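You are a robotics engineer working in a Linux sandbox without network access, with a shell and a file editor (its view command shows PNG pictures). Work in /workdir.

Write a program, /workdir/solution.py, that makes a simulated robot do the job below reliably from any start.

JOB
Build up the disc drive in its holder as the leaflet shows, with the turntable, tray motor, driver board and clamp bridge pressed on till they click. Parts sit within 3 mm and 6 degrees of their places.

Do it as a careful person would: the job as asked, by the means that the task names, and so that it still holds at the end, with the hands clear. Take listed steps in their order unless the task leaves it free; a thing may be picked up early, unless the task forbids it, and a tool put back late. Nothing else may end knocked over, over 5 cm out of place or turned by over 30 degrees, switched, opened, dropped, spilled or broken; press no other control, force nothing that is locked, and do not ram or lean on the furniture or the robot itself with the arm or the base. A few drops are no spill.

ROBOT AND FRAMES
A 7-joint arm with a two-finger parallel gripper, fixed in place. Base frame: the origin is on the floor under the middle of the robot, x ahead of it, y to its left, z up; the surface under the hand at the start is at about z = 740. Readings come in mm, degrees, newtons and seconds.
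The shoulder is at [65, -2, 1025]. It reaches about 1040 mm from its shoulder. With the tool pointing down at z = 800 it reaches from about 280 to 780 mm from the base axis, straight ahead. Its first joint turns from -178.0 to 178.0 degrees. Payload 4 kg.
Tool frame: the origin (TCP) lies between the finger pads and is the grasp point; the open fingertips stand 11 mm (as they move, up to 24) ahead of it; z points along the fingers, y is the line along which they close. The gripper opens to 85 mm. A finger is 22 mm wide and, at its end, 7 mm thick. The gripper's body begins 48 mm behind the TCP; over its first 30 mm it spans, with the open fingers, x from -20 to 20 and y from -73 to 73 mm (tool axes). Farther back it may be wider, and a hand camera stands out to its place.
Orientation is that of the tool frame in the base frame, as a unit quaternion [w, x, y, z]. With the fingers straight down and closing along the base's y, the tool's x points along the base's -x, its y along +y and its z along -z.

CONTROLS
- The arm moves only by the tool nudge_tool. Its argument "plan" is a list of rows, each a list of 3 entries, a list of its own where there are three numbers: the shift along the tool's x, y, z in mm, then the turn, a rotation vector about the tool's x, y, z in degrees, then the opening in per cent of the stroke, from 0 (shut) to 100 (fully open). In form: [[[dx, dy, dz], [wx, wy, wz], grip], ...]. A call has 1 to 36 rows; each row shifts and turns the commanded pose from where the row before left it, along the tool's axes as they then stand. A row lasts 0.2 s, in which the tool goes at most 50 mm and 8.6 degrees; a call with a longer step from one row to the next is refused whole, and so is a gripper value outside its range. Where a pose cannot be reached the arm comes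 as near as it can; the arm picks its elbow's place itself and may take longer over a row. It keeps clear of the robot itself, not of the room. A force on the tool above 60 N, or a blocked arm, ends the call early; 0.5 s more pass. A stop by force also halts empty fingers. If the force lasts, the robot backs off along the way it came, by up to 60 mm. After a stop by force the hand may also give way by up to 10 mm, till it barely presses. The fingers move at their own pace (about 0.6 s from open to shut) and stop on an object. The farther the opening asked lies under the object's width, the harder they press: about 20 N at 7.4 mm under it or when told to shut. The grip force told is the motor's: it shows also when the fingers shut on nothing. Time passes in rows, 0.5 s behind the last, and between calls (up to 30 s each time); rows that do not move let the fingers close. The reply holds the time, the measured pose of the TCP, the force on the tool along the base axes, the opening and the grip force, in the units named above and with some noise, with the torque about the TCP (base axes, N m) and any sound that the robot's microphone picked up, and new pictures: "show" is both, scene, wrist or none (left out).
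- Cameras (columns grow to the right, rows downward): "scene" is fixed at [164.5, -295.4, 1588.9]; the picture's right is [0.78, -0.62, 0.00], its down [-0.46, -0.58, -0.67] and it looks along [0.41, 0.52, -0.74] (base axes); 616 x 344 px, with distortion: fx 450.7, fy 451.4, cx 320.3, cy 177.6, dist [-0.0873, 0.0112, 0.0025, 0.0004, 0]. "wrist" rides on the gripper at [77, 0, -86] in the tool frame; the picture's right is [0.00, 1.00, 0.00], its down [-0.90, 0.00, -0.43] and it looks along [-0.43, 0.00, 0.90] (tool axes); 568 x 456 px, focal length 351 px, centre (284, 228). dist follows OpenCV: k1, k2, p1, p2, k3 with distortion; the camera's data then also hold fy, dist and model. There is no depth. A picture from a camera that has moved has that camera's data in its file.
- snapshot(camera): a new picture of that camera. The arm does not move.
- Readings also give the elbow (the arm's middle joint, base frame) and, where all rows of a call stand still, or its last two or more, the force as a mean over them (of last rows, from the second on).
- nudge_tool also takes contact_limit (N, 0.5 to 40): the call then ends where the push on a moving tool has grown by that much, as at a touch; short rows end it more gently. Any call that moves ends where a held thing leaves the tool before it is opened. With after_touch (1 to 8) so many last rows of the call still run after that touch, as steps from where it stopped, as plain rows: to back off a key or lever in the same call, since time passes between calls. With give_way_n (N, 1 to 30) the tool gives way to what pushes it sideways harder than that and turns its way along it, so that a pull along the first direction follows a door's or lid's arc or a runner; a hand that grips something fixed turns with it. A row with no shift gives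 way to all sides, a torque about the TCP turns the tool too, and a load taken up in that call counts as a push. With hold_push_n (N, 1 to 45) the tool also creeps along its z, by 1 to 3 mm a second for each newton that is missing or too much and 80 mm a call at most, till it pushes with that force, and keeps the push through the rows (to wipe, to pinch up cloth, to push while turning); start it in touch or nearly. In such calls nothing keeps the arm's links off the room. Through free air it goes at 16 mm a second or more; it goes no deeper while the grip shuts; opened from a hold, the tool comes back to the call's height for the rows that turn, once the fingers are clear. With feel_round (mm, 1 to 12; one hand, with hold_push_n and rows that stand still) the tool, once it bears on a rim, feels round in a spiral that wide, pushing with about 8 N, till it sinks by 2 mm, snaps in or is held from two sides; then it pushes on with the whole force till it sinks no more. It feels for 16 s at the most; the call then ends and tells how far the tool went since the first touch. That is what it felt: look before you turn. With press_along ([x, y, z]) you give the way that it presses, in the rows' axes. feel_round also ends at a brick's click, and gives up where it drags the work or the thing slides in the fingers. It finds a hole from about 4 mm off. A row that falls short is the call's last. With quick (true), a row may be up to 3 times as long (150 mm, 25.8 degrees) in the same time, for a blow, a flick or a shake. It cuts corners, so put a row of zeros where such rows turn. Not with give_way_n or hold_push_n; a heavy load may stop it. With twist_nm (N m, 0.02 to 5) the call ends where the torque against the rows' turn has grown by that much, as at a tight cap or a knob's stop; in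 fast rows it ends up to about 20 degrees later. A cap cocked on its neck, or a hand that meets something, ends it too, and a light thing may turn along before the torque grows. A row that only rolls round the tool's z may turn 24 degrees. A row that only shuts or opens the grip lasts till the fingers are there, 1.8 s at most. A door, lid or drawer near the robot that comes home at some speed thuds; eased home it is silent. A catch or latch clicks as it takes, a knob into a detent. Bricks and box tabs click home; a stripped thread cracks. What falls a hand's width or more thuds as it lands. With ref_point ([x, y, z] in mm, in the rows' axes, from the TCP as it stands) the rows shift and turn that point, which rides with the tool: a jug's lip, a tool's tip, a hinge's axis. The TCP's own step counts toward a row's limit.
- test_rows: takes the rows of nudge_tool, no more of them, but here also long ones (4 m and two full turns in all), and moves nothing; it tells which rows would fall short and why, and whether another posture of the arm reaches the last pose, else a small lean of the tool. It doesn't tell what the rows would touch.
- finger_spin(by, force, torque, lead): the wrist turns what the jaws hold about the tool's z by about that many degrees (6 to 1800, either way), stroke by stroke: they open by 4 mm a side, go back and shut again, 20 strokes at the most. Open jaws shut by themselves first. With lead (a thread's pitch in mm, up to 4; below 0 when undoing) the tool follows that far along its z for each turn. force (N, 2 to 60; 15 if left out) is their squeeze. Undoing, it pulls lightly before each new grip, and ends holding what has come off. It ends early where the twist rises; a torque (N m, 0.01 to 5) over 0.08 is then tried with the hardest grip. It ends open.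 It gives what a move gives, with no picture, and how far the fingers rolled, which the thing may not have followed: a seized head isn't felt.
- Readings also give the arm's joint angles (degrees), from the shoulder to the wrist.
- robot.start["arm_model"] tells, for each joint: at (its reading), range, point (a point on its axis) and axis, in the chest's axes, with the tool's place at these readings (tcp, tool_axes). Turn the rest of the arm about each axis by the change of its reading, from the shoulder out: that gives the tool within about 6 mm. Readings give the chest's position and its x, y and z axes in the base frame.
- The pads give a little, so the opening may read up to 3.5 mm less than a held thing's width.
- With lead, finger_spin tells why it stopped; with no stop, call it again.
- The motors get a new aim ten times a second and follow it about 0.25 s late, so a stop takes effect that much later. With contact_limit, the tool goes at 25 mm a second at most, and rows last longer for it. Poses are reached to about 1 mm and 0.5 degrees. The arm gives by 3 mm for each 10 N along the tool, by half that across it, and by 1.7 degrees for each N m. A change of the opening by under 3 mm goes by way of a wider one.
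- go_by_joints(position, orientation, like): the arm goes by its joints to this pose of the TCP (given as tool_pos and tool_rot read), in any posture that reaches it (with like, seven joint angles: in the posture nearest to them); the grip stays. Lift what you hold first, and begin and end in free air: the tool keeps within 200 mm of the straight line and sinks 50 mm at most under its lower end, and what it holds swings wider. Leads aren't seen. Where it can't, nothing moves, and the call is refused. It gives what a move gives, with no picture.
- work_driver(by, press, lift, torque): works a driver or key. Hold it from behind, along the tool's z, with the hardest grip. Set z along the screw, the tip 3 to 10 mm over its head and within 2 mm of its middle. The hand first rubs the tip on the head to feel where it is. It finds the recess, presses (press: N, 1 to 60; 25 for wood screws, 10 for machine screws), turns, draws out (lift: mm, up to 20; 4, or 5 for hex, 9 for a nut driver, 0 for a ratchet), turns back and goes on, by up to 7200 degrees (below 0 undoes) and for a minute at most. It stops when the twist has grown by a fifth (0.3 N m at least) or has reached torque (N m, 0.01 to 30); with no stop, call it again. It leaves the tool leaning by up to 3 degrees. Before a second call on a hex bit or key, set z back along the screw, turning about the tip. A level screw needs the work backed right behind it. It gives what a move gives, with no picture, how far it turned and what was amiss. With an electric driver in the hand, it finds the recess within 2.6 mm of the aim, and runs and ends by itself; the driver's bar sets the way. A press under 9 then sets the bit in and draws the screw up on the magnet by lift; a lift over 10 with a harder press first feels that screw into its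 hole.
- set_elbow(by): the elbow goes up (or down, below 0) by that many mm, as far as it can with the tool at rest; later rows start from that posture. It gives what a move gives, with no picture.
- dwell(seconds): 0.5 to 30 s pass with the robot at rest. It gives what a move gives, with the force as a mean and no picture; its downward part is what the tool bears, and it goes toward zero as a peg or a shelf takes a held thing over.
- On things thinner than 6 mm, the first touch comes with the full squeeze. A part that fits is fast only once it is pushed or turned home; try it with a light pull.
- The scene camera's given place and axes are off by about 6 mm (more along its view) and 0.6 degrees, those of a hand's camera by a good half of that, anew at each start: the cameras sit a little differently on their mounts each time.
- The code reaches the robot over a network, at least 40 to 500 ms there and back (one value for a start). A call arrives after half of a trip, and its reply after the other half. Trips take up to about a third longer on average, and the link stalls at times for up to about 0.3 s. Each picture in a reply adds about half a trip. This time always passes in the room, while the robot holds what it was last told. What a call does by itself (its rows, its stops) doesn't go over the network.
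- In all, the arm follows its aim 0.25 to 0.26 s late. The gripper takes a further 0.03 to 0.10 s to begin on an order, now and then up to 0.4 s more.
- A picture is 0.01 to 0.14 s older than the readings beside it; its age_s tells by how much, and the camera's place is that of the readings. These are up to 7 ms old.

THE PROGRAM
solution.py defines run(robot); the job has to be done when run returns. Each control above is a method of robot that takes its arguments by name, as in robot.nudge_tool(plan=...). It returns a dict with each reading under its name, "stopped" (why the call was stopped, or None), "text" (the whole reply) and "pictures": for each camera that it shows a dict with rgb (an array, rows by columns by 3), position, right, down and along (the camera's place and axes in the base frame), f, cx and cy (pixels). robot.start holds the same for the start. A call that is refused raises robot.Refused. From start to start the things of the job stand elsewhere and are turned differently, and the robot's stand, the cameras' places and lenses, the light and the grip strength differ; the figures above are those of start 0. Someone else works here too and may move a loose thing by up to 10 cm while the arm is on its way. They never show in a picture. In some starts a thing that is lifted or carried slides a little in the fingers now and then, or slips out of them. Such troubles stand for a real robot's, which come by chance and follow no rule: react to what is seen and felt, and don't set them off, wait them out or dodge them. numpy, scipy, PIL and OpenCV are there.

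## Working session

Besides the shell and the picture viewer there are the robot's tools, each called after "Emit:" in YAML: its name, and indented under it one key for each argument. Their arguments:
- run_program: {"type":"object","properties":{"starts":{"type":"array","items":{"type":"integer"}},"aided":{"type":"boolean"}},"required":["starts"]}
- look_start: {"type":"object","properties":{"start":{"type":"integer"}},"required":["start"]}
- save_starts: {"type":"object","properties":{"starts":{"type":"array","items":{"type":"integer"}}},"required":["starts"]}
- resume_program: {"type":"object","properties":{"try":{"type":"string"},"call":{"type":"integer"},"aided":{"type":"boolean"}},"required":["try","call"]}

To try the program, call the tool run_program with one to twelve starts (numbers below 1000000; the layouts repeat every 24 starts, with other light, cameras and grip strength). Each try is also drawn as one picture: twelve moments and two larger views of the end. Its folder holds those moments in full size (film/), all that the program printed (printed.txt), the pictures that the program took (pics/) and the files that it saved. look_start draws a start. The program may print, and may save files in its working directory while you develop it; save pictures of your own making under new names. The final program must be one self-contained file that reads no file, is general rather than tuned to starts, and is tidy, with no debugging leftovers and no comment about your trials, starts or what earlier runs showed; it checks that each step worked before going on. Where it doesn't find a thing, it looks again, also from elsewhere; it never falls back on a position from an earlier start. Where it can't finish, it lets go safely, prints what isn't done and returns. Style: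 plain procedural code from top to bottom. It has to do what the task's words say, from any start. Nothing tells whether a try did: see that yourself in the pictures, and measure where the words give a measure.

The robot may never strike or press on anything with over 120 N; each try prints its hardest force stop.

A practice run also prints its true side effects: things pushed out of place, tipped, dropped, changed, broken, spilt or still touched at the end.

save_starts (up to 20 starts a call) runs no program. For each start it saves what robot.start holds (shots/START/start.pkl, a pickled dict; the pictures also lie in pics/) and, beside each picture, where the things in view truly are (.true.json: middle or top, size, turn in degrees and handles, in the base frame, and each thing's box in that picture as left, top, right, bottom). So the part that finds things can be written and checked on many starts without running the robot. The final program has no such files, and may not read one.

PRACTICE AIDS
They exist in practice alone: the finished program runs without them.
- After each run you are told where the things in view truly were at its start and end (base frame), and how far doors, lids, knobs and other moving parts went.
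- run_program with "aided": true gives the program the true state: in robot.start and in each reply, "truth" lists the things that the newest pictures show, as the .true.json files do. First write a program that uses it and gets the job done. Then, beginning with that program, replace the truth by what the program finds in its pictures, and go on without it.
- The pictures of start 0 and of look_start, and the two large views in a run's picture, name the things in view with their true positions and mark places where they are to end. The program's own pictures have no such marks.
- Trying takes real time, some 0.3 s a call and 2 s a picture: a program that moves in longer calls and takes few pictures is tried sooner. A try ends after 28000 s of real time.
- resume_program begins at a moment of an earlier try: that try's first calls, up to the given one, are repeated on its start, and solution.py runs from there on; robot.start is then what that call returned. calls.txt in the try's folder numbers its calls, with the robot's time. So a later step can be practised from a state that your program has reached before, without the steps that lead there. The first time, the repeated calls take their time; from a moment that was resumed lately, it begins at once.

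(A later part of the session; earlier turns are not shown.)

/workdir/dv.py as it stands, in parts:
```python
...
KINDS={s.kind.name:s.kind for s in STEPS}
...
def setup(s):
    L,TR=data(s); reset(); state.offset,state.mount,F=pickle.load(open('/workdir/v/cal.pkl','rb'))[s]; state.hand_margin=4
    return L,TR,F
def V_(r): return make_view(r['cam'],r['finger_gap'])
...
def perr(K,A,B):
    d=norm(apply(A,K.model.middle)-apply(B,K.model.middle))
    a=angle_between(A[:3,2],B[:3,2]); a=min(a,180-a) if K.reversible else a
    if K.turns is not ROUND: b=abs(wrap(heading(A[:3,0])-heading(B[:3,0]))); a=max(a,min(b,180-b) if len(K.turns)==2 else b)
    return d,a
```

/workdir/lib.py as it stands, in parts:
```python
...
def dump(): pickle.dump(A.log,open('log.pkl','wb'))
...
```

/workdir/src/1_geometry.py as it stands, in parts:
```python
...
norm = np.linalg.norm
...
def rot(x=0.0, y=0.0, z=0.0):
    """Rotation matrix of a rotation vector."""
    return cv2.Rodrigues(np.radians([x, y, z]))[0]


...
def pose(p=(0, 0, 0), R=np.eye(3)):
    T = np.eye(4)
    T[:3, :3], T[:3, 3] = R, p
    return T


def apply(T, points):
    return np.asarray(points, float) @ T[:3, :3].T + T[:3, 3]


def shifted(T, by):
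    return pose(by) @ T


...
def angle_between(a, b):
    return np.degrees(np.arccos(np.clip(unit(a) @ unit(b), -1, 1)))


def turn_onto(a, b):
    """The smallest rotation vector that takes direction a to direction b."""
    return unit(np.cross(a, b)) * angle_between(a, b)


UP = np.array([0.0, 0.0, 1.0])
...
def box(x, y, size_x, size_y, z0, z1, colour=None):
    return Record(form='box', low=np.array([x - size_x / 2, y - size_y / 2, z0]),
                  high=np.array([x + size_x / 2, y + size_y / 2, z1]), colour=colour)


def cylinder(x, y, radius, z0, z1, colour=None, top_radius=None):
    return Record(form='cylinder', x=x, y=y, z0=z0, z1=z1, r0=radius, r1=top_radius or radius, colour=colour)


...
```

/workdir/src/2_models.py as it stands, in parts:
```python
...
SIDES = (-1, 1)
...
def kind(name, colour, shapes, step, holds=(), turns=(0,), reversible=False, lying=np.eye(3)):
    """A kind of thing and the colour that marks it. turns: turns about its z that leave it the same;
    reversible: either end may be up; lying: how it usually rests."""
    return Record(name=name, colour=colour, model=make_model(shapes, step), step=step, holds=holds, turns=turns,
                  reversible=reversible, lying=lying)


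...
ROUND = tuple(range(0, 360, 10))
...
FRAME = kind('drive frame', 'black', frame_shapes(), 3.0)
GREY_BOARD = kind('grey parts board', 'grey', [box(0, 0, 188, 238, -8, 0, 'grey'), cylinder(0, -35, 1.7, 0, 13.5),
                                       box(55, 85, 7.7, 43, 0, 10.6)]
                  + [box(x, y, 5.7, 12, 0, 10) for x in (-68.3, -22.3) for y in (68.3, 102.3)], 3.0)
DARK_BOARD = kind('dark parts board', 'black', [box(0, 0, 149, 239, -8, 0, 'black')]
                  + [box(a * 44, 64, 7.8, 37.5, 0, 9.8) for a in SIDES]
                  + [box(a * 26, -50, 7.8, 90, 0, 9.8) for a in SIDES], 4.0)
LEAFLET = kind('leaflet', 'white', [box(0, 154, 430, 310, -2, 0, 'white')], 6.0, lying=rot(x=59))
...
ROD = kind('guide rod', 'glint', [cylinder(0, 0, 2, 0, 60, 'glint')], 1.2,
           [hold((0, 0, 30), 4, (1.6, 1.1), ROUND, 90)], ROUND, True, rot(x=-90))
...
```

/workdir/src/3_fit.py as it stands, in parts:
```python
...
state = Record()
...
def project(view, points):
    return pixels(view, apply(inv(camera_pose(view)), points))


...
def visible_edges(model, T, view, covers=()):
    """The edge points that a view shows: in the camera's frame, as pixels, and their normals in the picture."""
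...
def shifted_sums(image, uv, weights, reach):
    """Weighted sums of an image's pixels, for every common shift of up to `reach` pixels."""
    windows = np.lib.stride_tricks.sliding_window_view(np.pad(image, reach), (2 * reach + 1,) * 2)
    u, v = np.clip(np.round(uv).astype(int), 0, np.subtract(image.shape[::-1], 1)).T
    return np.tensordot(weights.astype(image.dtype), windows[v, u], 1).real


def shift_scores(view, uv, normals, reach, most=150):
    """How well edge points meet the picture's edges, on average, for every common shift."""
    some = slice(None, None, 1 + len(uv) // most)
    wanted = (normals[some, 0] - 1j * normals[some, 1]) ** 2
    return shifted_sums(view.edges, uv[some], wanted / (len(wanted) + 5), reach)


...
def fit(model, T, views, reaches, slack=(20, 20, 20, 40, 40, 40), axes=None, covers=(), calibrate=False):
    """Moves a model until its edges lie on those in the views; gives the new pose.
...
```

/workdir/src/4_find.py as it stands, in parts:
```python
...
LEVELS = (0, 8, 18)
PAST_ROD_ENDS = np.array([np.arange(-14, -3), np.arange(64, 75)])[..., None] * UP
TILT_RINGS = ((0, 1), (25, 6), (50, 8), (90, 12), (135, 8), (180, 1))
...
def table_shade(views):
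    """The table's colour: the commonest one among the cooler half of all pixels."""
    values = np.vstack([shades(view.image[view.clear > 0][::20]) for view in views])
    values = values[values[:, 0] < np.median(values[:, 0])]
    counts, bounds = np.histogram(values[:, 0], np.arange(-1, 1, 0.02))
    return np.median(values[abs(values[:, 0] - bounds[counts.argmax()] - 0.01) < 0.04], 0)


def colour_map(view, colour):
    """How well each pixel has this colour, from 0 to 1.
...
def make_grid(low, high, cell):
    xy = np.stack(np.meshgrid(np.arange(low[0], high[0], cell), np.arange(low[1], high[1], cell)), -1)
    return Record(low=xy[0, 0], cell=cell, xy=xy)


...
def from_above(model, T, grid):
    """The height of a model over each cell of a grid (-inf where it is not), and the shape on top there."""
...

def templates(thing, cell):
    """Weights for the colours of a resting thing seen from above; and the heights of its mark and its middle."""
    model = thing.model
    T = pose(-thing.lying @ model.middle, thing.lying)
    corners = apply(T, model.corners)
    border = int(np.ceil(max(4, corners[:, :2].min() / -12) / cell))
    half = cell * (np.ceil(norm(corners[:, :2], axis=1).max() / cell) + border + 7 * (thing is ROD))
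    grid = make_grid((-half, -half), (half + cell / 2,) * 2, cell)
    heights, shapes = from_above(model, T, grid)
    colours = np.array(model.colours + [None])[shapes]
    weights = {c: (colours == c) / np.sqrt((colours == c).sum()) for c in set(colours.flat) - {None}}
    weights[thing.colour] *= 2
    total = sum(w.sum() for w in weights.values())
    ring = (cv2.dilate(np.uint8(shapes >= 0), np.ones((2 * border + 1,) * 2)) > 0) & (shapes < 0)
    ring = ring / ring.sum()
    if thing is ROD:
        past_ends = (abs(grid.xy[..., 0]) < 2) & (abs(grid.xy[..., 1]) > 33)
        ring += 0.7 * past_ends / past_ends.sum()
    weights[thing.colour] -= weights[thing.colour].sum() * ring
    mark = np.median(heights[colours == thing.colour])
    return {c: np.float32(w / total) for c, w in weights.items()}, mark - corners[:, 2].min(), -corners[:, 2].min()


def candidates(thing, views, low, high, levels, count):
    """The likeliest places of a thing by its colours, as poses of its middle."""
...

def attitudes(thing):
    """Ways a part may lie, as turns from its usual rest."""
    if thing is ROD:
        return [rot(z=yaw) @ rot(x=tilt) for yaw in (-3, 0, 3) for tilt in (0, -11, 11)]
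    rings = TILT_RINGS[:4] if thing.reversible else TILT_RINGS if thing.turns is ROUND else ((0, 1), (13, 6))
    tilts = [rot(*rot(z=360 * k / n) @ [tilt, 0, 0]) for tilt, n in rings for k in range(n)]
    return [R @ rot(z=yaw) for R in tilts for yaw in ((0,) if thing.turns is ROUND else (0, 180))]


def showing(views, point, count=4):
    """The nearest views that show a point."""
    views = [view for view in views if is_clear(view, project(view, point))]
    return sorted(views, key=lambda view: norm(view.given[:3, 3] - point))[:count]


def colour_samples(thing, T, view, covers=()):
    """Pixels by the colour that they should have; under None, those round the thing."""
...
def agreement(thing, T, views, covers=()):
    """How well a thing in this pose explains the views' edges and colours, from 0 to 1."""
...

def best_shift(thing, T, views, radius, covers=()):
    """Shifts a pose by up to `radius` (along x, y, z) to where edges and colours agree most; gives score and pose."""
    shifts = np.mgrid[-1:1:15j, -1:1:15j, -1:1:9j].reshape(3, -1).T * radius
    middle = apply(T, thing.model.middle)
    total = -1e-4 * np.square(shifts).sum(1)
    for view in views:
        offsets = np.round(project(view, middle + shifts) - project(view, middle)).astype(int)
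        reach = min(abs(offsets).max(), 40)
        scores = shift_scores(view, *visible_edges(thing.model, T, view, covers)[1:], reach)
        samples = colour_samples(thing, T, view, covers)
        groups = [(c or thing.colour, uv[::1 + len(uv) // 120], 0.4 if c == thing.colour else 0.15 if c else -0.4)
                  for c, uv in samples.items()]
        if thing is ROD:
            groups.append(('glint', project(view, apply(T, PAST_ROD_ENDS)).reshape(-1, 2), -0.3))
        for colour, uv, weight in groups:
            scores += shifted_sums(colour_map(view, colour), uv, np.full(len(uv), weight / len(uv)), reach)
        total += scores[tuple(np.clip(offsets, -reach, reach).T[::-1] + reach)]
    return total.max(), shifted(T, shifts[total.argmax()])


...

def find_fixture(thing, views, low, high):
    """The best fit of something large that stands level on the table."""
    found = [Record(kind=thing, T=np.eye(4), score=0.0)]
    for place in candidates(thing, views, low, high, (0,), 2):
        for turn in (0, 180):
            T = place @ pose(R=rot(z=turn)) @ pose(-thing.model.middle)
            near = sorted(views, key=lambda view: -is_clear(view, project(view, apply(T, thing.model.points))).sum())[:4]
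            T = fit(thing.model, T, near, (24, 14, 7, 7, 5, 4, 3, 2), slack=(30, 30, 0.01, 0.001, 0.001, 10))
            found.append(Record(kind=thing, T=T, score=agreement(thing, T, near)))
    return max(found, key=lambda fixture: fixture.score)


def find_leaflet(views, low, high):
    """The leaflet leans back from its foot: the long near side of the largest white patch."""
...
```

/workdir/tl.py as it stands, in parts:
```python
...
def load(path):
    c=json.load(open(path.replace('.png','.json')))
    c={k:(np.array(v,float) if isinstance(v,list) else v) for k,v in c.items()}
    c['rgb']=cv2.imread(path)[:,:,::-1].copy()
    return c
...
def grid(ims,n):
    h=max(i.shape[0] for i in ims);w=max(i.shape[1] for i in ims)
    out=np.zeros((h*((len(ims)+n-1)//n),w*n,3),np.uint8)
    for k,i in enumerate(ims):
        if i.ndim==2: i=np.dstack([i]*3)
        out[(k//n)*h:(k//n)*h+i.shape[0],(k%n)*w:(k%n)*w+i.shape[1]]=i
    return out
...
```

View /workdir/v/a.png

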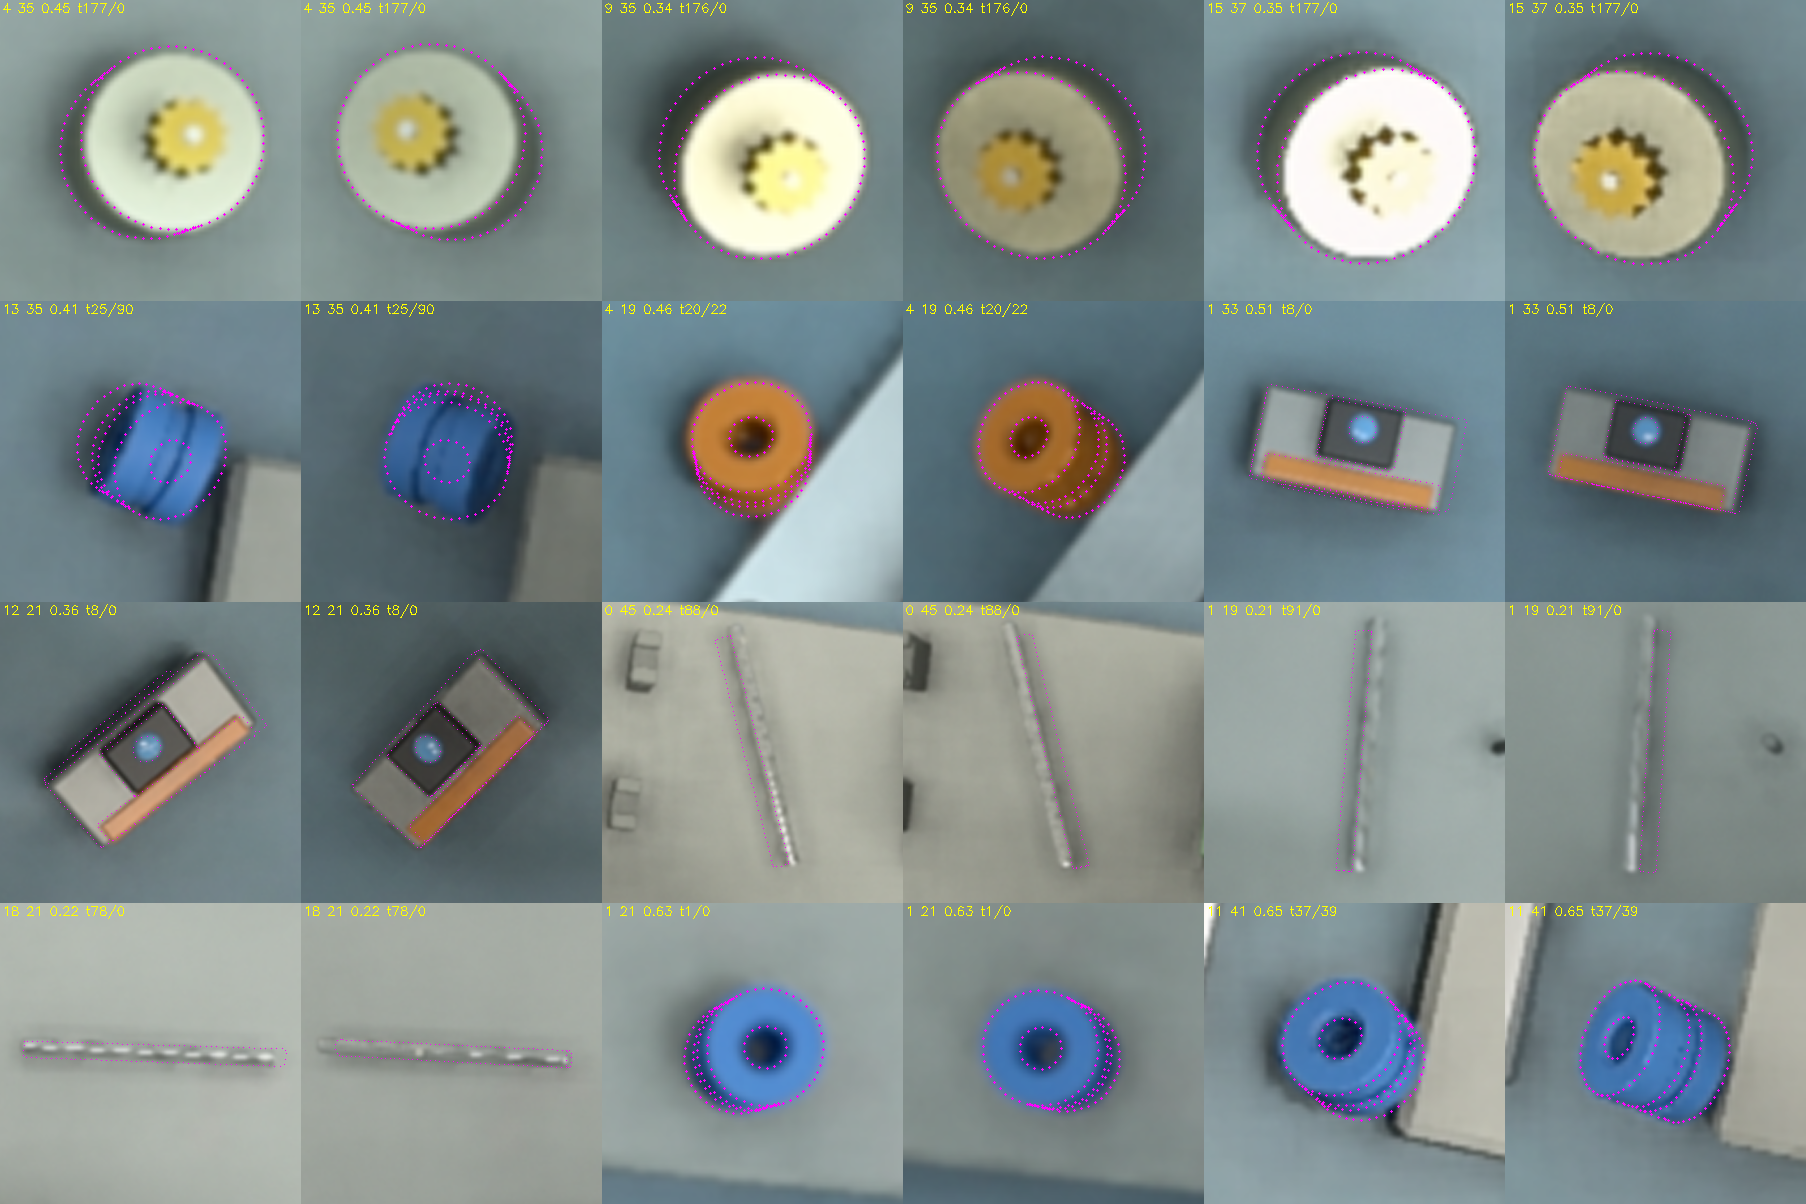

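```bash
cd /workdir; export OMP_NUM_THREADS=1 OPENBLAS_NUM_THREADS=1; python3 - <<'E'
s=open('src/2_models.py').read()
s=s.replace('''[box(0, 0, 188, 238, -8, 0, 'grey'), cylinder(0, -35, 1.7, 0, 13.5),
                                       box(55, 85, 7.7, 43, 0, 10.6)]''','''[box(0, 0, 188, 238, -8, 0, 'grey'), cylinder(0, -35, 1.7, 0, 13.5)]
                  + [box(55 + a * 2.6, 85, 2.5, 43, 0, 10.6) for a in SIDES]''')
open('src/2_models.py','w').write(s)
s=open('src/4_find.py').read()
s=s.replace('''def templates(''','''def on_grid(grid, values, points):
    """The values of the cells under points."""
    ij = np.round((points[..., :2] - grid.low) / grid.cell).astype(int)
    return values[np.clip(ij[..., 1], 0, values.shape[0] - 1), np.clip(ij[..., 0], 0, values.shape[1] - 1)]


def add_to_ground(thing):
    """Enters a thing that stays where it is into the height map."""
    ground = state.ground
    ground.heights = np.maximum(ground.heights, from_above(thing.kind.model, thing.T, ground)[0])
    ground.least, ground.most = cv2.erode(ground.heights, np.ones((4, 4))), cv2.dilate(ground.heights, np.ones((4, 4)))


def resting(thing, T, shifts=np.zeros((1, 3))):
    """How plausible it is, from 0 to 1, that a loose thing lies so: not in the ground, nor far over it."""
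    model = thing.model
    points = apply(T, np.vstack([model.points[::1 + len(model.points) // 60], model.flanks[::3, :3]]))
    points[len(points) - len(model.flanks[::3]):, 2] -= model.flanks[::3, 3] * np.hypot(*T[:2, 2])
    points = points + shifts[:, None]
    sunk = (on_grid(state.ground, state.ground.least, points) - points[..., 2]).max(1)
    afloat = (points[..., 2] - on_grid(state.ground, state.ground.most, points)).min(1)
    sunk, afloat = np.maximum([sunk, afloat], 1) - 1
    return np.exp(-(sunk / 2.5) ** 2) * (0.6 + 0.4 * np.exp(-(afloat / 2) ** 2))


def templates(''')
a=s.index('def best_shift'); b=s.index('def find_fixture')
s=s[:a]+'''def best_shift(thing, T, views, radius, covers=(), loose=False):
    """Shifts a pose by up to `radius` (along x, y, z) to where edges and colours agree most; gives score and pose."""
    shifts = np.mgrid[-1:1:15j, -1:1:15j, -1:1:9j].reshape(3, -1).T * radius
    middle = apply(T, thing.model.middle)
    total = 0.1 - 1e-4 * np.square(shifts).sum(1)
    for view in views:
        offsets = np.round(project(view, middle + shifts) - project(view, middle)).astype(int)
        reach = min(abs(offsets).max(), 40)
        scores = shift_scores(view, *visible_edges(thing.model, T, view, covers)[1:], reach)
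        groups = [(c or thing.colour, uv[::1 + len(uv) // 120], 0.4 if c == thing.colour else 0.15 if c else -0.4)
                  for c, uv in colour_samples(thing, T, view, covers).items()]
        if thing is ROD:
            groups.append(('glint', project(view, apply(T, PAST_ROD_ENDS)).reshape(-1, 2), -0.3))
        for colour, uv, weight in groups:
            scores += shifted_sums(colour_map(view, colour), uv, np.full(len(uv), weight / len(uv)), reach)
        total += scores[tuple(np.clip(offsets, -reach, reach).T[::-1] + reach)]
    if loose:
        total *= resting(thing, T, shifts)
    return total.max(), shifted(T, shifts[total.argmax()])


def turned(thing, T, R):
    """A pose turned by R (base axes) about the thing's middle."""
    middle = apply(T, thing.model.middle)
    return pose(middle, R) @ shifted(T, -middle)


def levelled(thing, T):
    """The pose without tilt, on the ground that lies under the thing's middle."""
    axis = T[:3, 2]
    T = turned(thing, T, rot(*turn_onto(axis, axis * [1, 1, 0] if thing is ROD else UP)))
    floor = on_grid(state.ground, state.ground.least, apply(T, thing.model.middle))
    return shifted(T, UP * (floor - apply(T, thing.model.points)[:, 2].min()))


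def fit_loose(thing, T, views, level=False):
    """A loose part fitted to the edges, free to tilt or kept level."""
    reaches = (8, 6, 4, 3, 2, 2, 1.5) if thing.step >= 2 else (3, 2, 1.5) if thing is ROD else (4, 3, 2, 2, 1.5)
    slack = (3, 3, 0.01, 0.01, 0.01, 15) if level else (3, 3, 3, 15, 15, 15)
    T = fit(thing.model, T, views, reaches, slack, covers=state.covers)
    score = agreement(thing, T, views, state.covers) * resting(thing, T)[0]
    return Record(kind=thing, T=T, score=score * (1.2 if level else 1))


def best_of(thing, guesses, views, radius, count):
    """Fits the most promising guesses at a loose part, and the best one once more as lying level."""
    ranked = sorted((best_shift(thing, T, views, (radius,) * 3, state.covers, True) for T in guesses), key=lambda r: -r[0])
    best = max((fit_loose(thing, T, views) for _, T in ranked[:count]), key=lambda part: part.score)
    T = best_shift(thing, levelled(thing, best.T), views, (4, 4, 0), state.covers)[1]
    return max(best, fit_loose(thing, T, views, level=True), key=lambda part: part.score)


def polish(part, views):
    """Tries other attitudes, and then poses round the best one, until none explains the views better."""
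    thing = part.kind
    angle = 150 / norm(np.ptp(thing.model.corners, axis=0)) + 4
    level = levelled(thing, part.T)
    guesses = [turned(thing, level, R) for R in attitudes(thing, level)]
    for first in (True, False, False, False):
        other = best_of(thing, guesses, views, 7 if first else 4, 8)
        if other.score > part.score + 0.005:
            part = other
        elif not first:
            break
        guesses = [turned(thing, part.T, rot(*a * axis)) for a in (angle, -angle) for axis in np.eye(3)]
    return part


def find_parts(thing, views, low, high, count):
    """Possible parts of one kind within a rectangle, the best first."""
    found = []
    for place in candidates(thing, views, low, high, LEVELS, count):
        T = place @ pose(R=thing.lying) @ pose(-thing.model.middle)
        guesses = [turned(thing, T, R) for R in attitudes(thing, T)]
        found.append(best_of(thing, guesses, showing(views, place[:3, 3]), 7, 3))
    return sorted(found, key=lambda part: -part.score)


'''+s[b:]
a=s.index('def attitudes'); b=s.index('def showing')
s=s[:a]+'''def attitudes(thing, T):
    """Ways a part may lie, as turns (base axes) from the level pose T."""
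    if thing is ROD:
        return [rot(z=yaw) @ rot(*tilt * np.cross(UP, T[:3, 2])) for yaw in (-3, 0, 3) for tilt in (0, -11, 11)]
    rings = TILT_RINGS[:4] if thing.reversible else TILT_RINGS if thing.turns is ROUND else ((0, 1), (13, 6))
    tilts = [rot(*rot(z=360 * k / n) @ [tilt, 0, 0]) for tilt, n in rings for k in range(n)]
    return [R @ rot(z=yaw) for R in tilts for yaw in ((0, 180) if len(thing.turns) == 1 else (0,))]


'''+s[b:]
open('src/4_find.py','w').write(s)
E
cat >> dv.py <<'E'
def scene(s):
    L,TR,F=setup(s); state.table_z=F[2,3]-8
    V=[V_(r) for r in L[1:13]]; state.table_shade=table_shade(V)
    f=f'/workdir/v/fix{s}.pkl'
    if not os.path.exists(f): pickle.dump([find_fixture(K,V,(280,-350),(1000,680)).T for K in(GREY_BOARD,DARK_BOARD)]+[find_leaflet(V,(280,-350),(1050,680))[0].T],open(f,'wb'))
    fx=[Record(kind=K,T=T) for K,T in zip((FRAME,GREY_BOARD,DARK_BOARD,LEAFLET),[F]+pickle.load(open(f,'rb')))]
    state.ground=make_grid((250,-400),(1100,720),1.0); state.ground.heights=np.full(state.ground.xy.shape[:2],state.table_z)
    for t in fx: add_to_ground(t)
    state.covers=fx[:2]; state.fixtures=fx
    return L,TR,F,V
E
cat > t4.py <<'E'
from dv import *
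RES=pickle.load(open('v/seed.pkl','rb'));OUT={}
for s in map(int,sys.argv[1:]):
    L,TR,F,V=scene(s); t=time.time()
    o=[]
    for i,n,T,*_ in RES[s]:
        K=KINDS[n];c=apply(T,K.model.middle);W=[V_(L[i]),V_(L[i+1])];tg=L[i]['tag']
        P=find_parts(K,W,c[:2]-130,c[:2]+130,6 if K is ROD else 3)
        tr=[r[2] for r in RES[s] if r[1]==n]
        false=max([p.score for p in P if min(perr(K,p.T,T)[0] for T in tr)>15]+[0])
        P=[p for p in P if perr(K,p.T,T)[0]<15]
        if not P: o.append(n+'[%d] MISSED'%i);continue
        p=polish(P[0],W);d,a=perr(K,p.T,T);OUT[s,i]=(n,p.T,p.score,false)
        e=apply(p.T,K.model.middle)-tg['centre'];tl=angle_between(p.T[:3,2],UP)
        tl=abs(90-tl) if K is ROD else min(tl,180-tl) if K.reversible else tl
        tt=tg['tilt'] if K is not ROD else 11*(tg['centre'][2] in(746,747))
        if norm(e)>2 or abs(tl-tt)>4 or (a>5 and K is not ROD) or false>0.75*p.score: o.append('%s[%d] %.2f (%s tilt %.0f/%d) false %.2f'%(n,i,p.score,e.round(1),tl,tt,false))
    print(s,' | '.join(sorted(o)),'%.0fs'%(time.time()-t),flush=True)
pickle.dump(OUT,open('v/out%s.pkl'%sys.argv[1],'wb'))
E
(python3 t4.py 0 1 2 4 5 8 > v/o1.txt 2>&1 &  python3 t4.py 9 11 12 13 15 16 18 > v/o2.txt 2>&1; wait); cat v/o1.txt v/o2.txt
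```

```text
Still running in the background as job /tmp/bash_jobs.1000/8bb8b3654541 (pid 2616).
```

```bash
cd /workdir; cat v/o1.txt v/o2.txt
```

```text
0  148s
1 guide rod[19] 0.17 ([ 0.   1.2 -0.8] tilt 0/0) false 0.41 | guide rod[27] 0.34 ([ 0.3  0.1 -0.8] tilt 0/0) false 0.26 133s
2 clamp bridge[45] 0.62 ([-0.2  0.8 -1.9] tilt 5/0) false 0.29 | guide rod[25] 0.31 ([-0.6  0.  -1. ] tilt 7/11) false 0.13 | laser sled[43] 0.61 ([0.1 1.3 1.4] tilt 10/0) false 0.00 153s
9 guide rod[27] 0.24 ([ 0.8  0.  -0.9] tilt 0/0) false 0.21 | laser sled[31] 0.45 ([ 0.8  0.1 -1.4] tilt 0/0) false 0.10 148s
11 blue damper[43] 0.41 ([-0.5  0.   7.7] tilt 0/0) false 0.00 | clamp bridge[47] 0.26 ([  2.5   7.1 -10.6] tilt 14/0) false 0.25 | motor deck[45] 0.44 ([ 0.3  0.4 -8.5] tilt 9/0) false 0.16 126s
12 double gear[37] 0.60 ([-0.1  0.9  2.1] tilt 1/0) false 0.00 160s
```

```bash
cd /workdir; ls; ls src v old runs | head -120; cat /tmp/bash_jobs.1000/8bb8b3654541/rc; wc -l src/*.py
```

```text
dev.py
dv.py
eng.py
lib.py
m_big.py
m_big2.py
m_frame.py
m_parts.py
mk.sh
old
pics
runs
shots
solution.py
src
start0
t1.py
t2.py
t3.py
t4.py
t5.py
tl.py
v
old:
ba.py
d1.py
e1.py
e2.py
e3.py
e4.py
e5.py

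runs:
002_start1
003_start0
004_start0
005_start6
006_start6
007_start6
008_start6
009_start12
009_start8
010_start12
011_start0
011_start1
011_start11
011_start13
011_start15
011_start16
011_start18
011_start2
011_start4
011_start5
011_start8
011_start9

src:
1_geometry.py
2_models.py
3_fit.py
4_find.py
5_motion.py

v:
a.png
b.png
b18.png
b2.png
c.png
cal.pkl
d.png
fix0.pkl
fix1.pkl
fix11.pkl
fix12.pkl
fix13.pkl
fix15.pkl
fix2.pkl
fix4.pkl
fix5.pkl
fix9.pkl
frame.pkl
o1.txt
o2.txt
out0.pkl
out9.pkl
prof
seed.pkl
  158 src/1_geometry.py
  150 src/2_models.py
  182 src/3_fit.py
  301 src/4_find.py
  105 src/5_motion.py
  896 total
```

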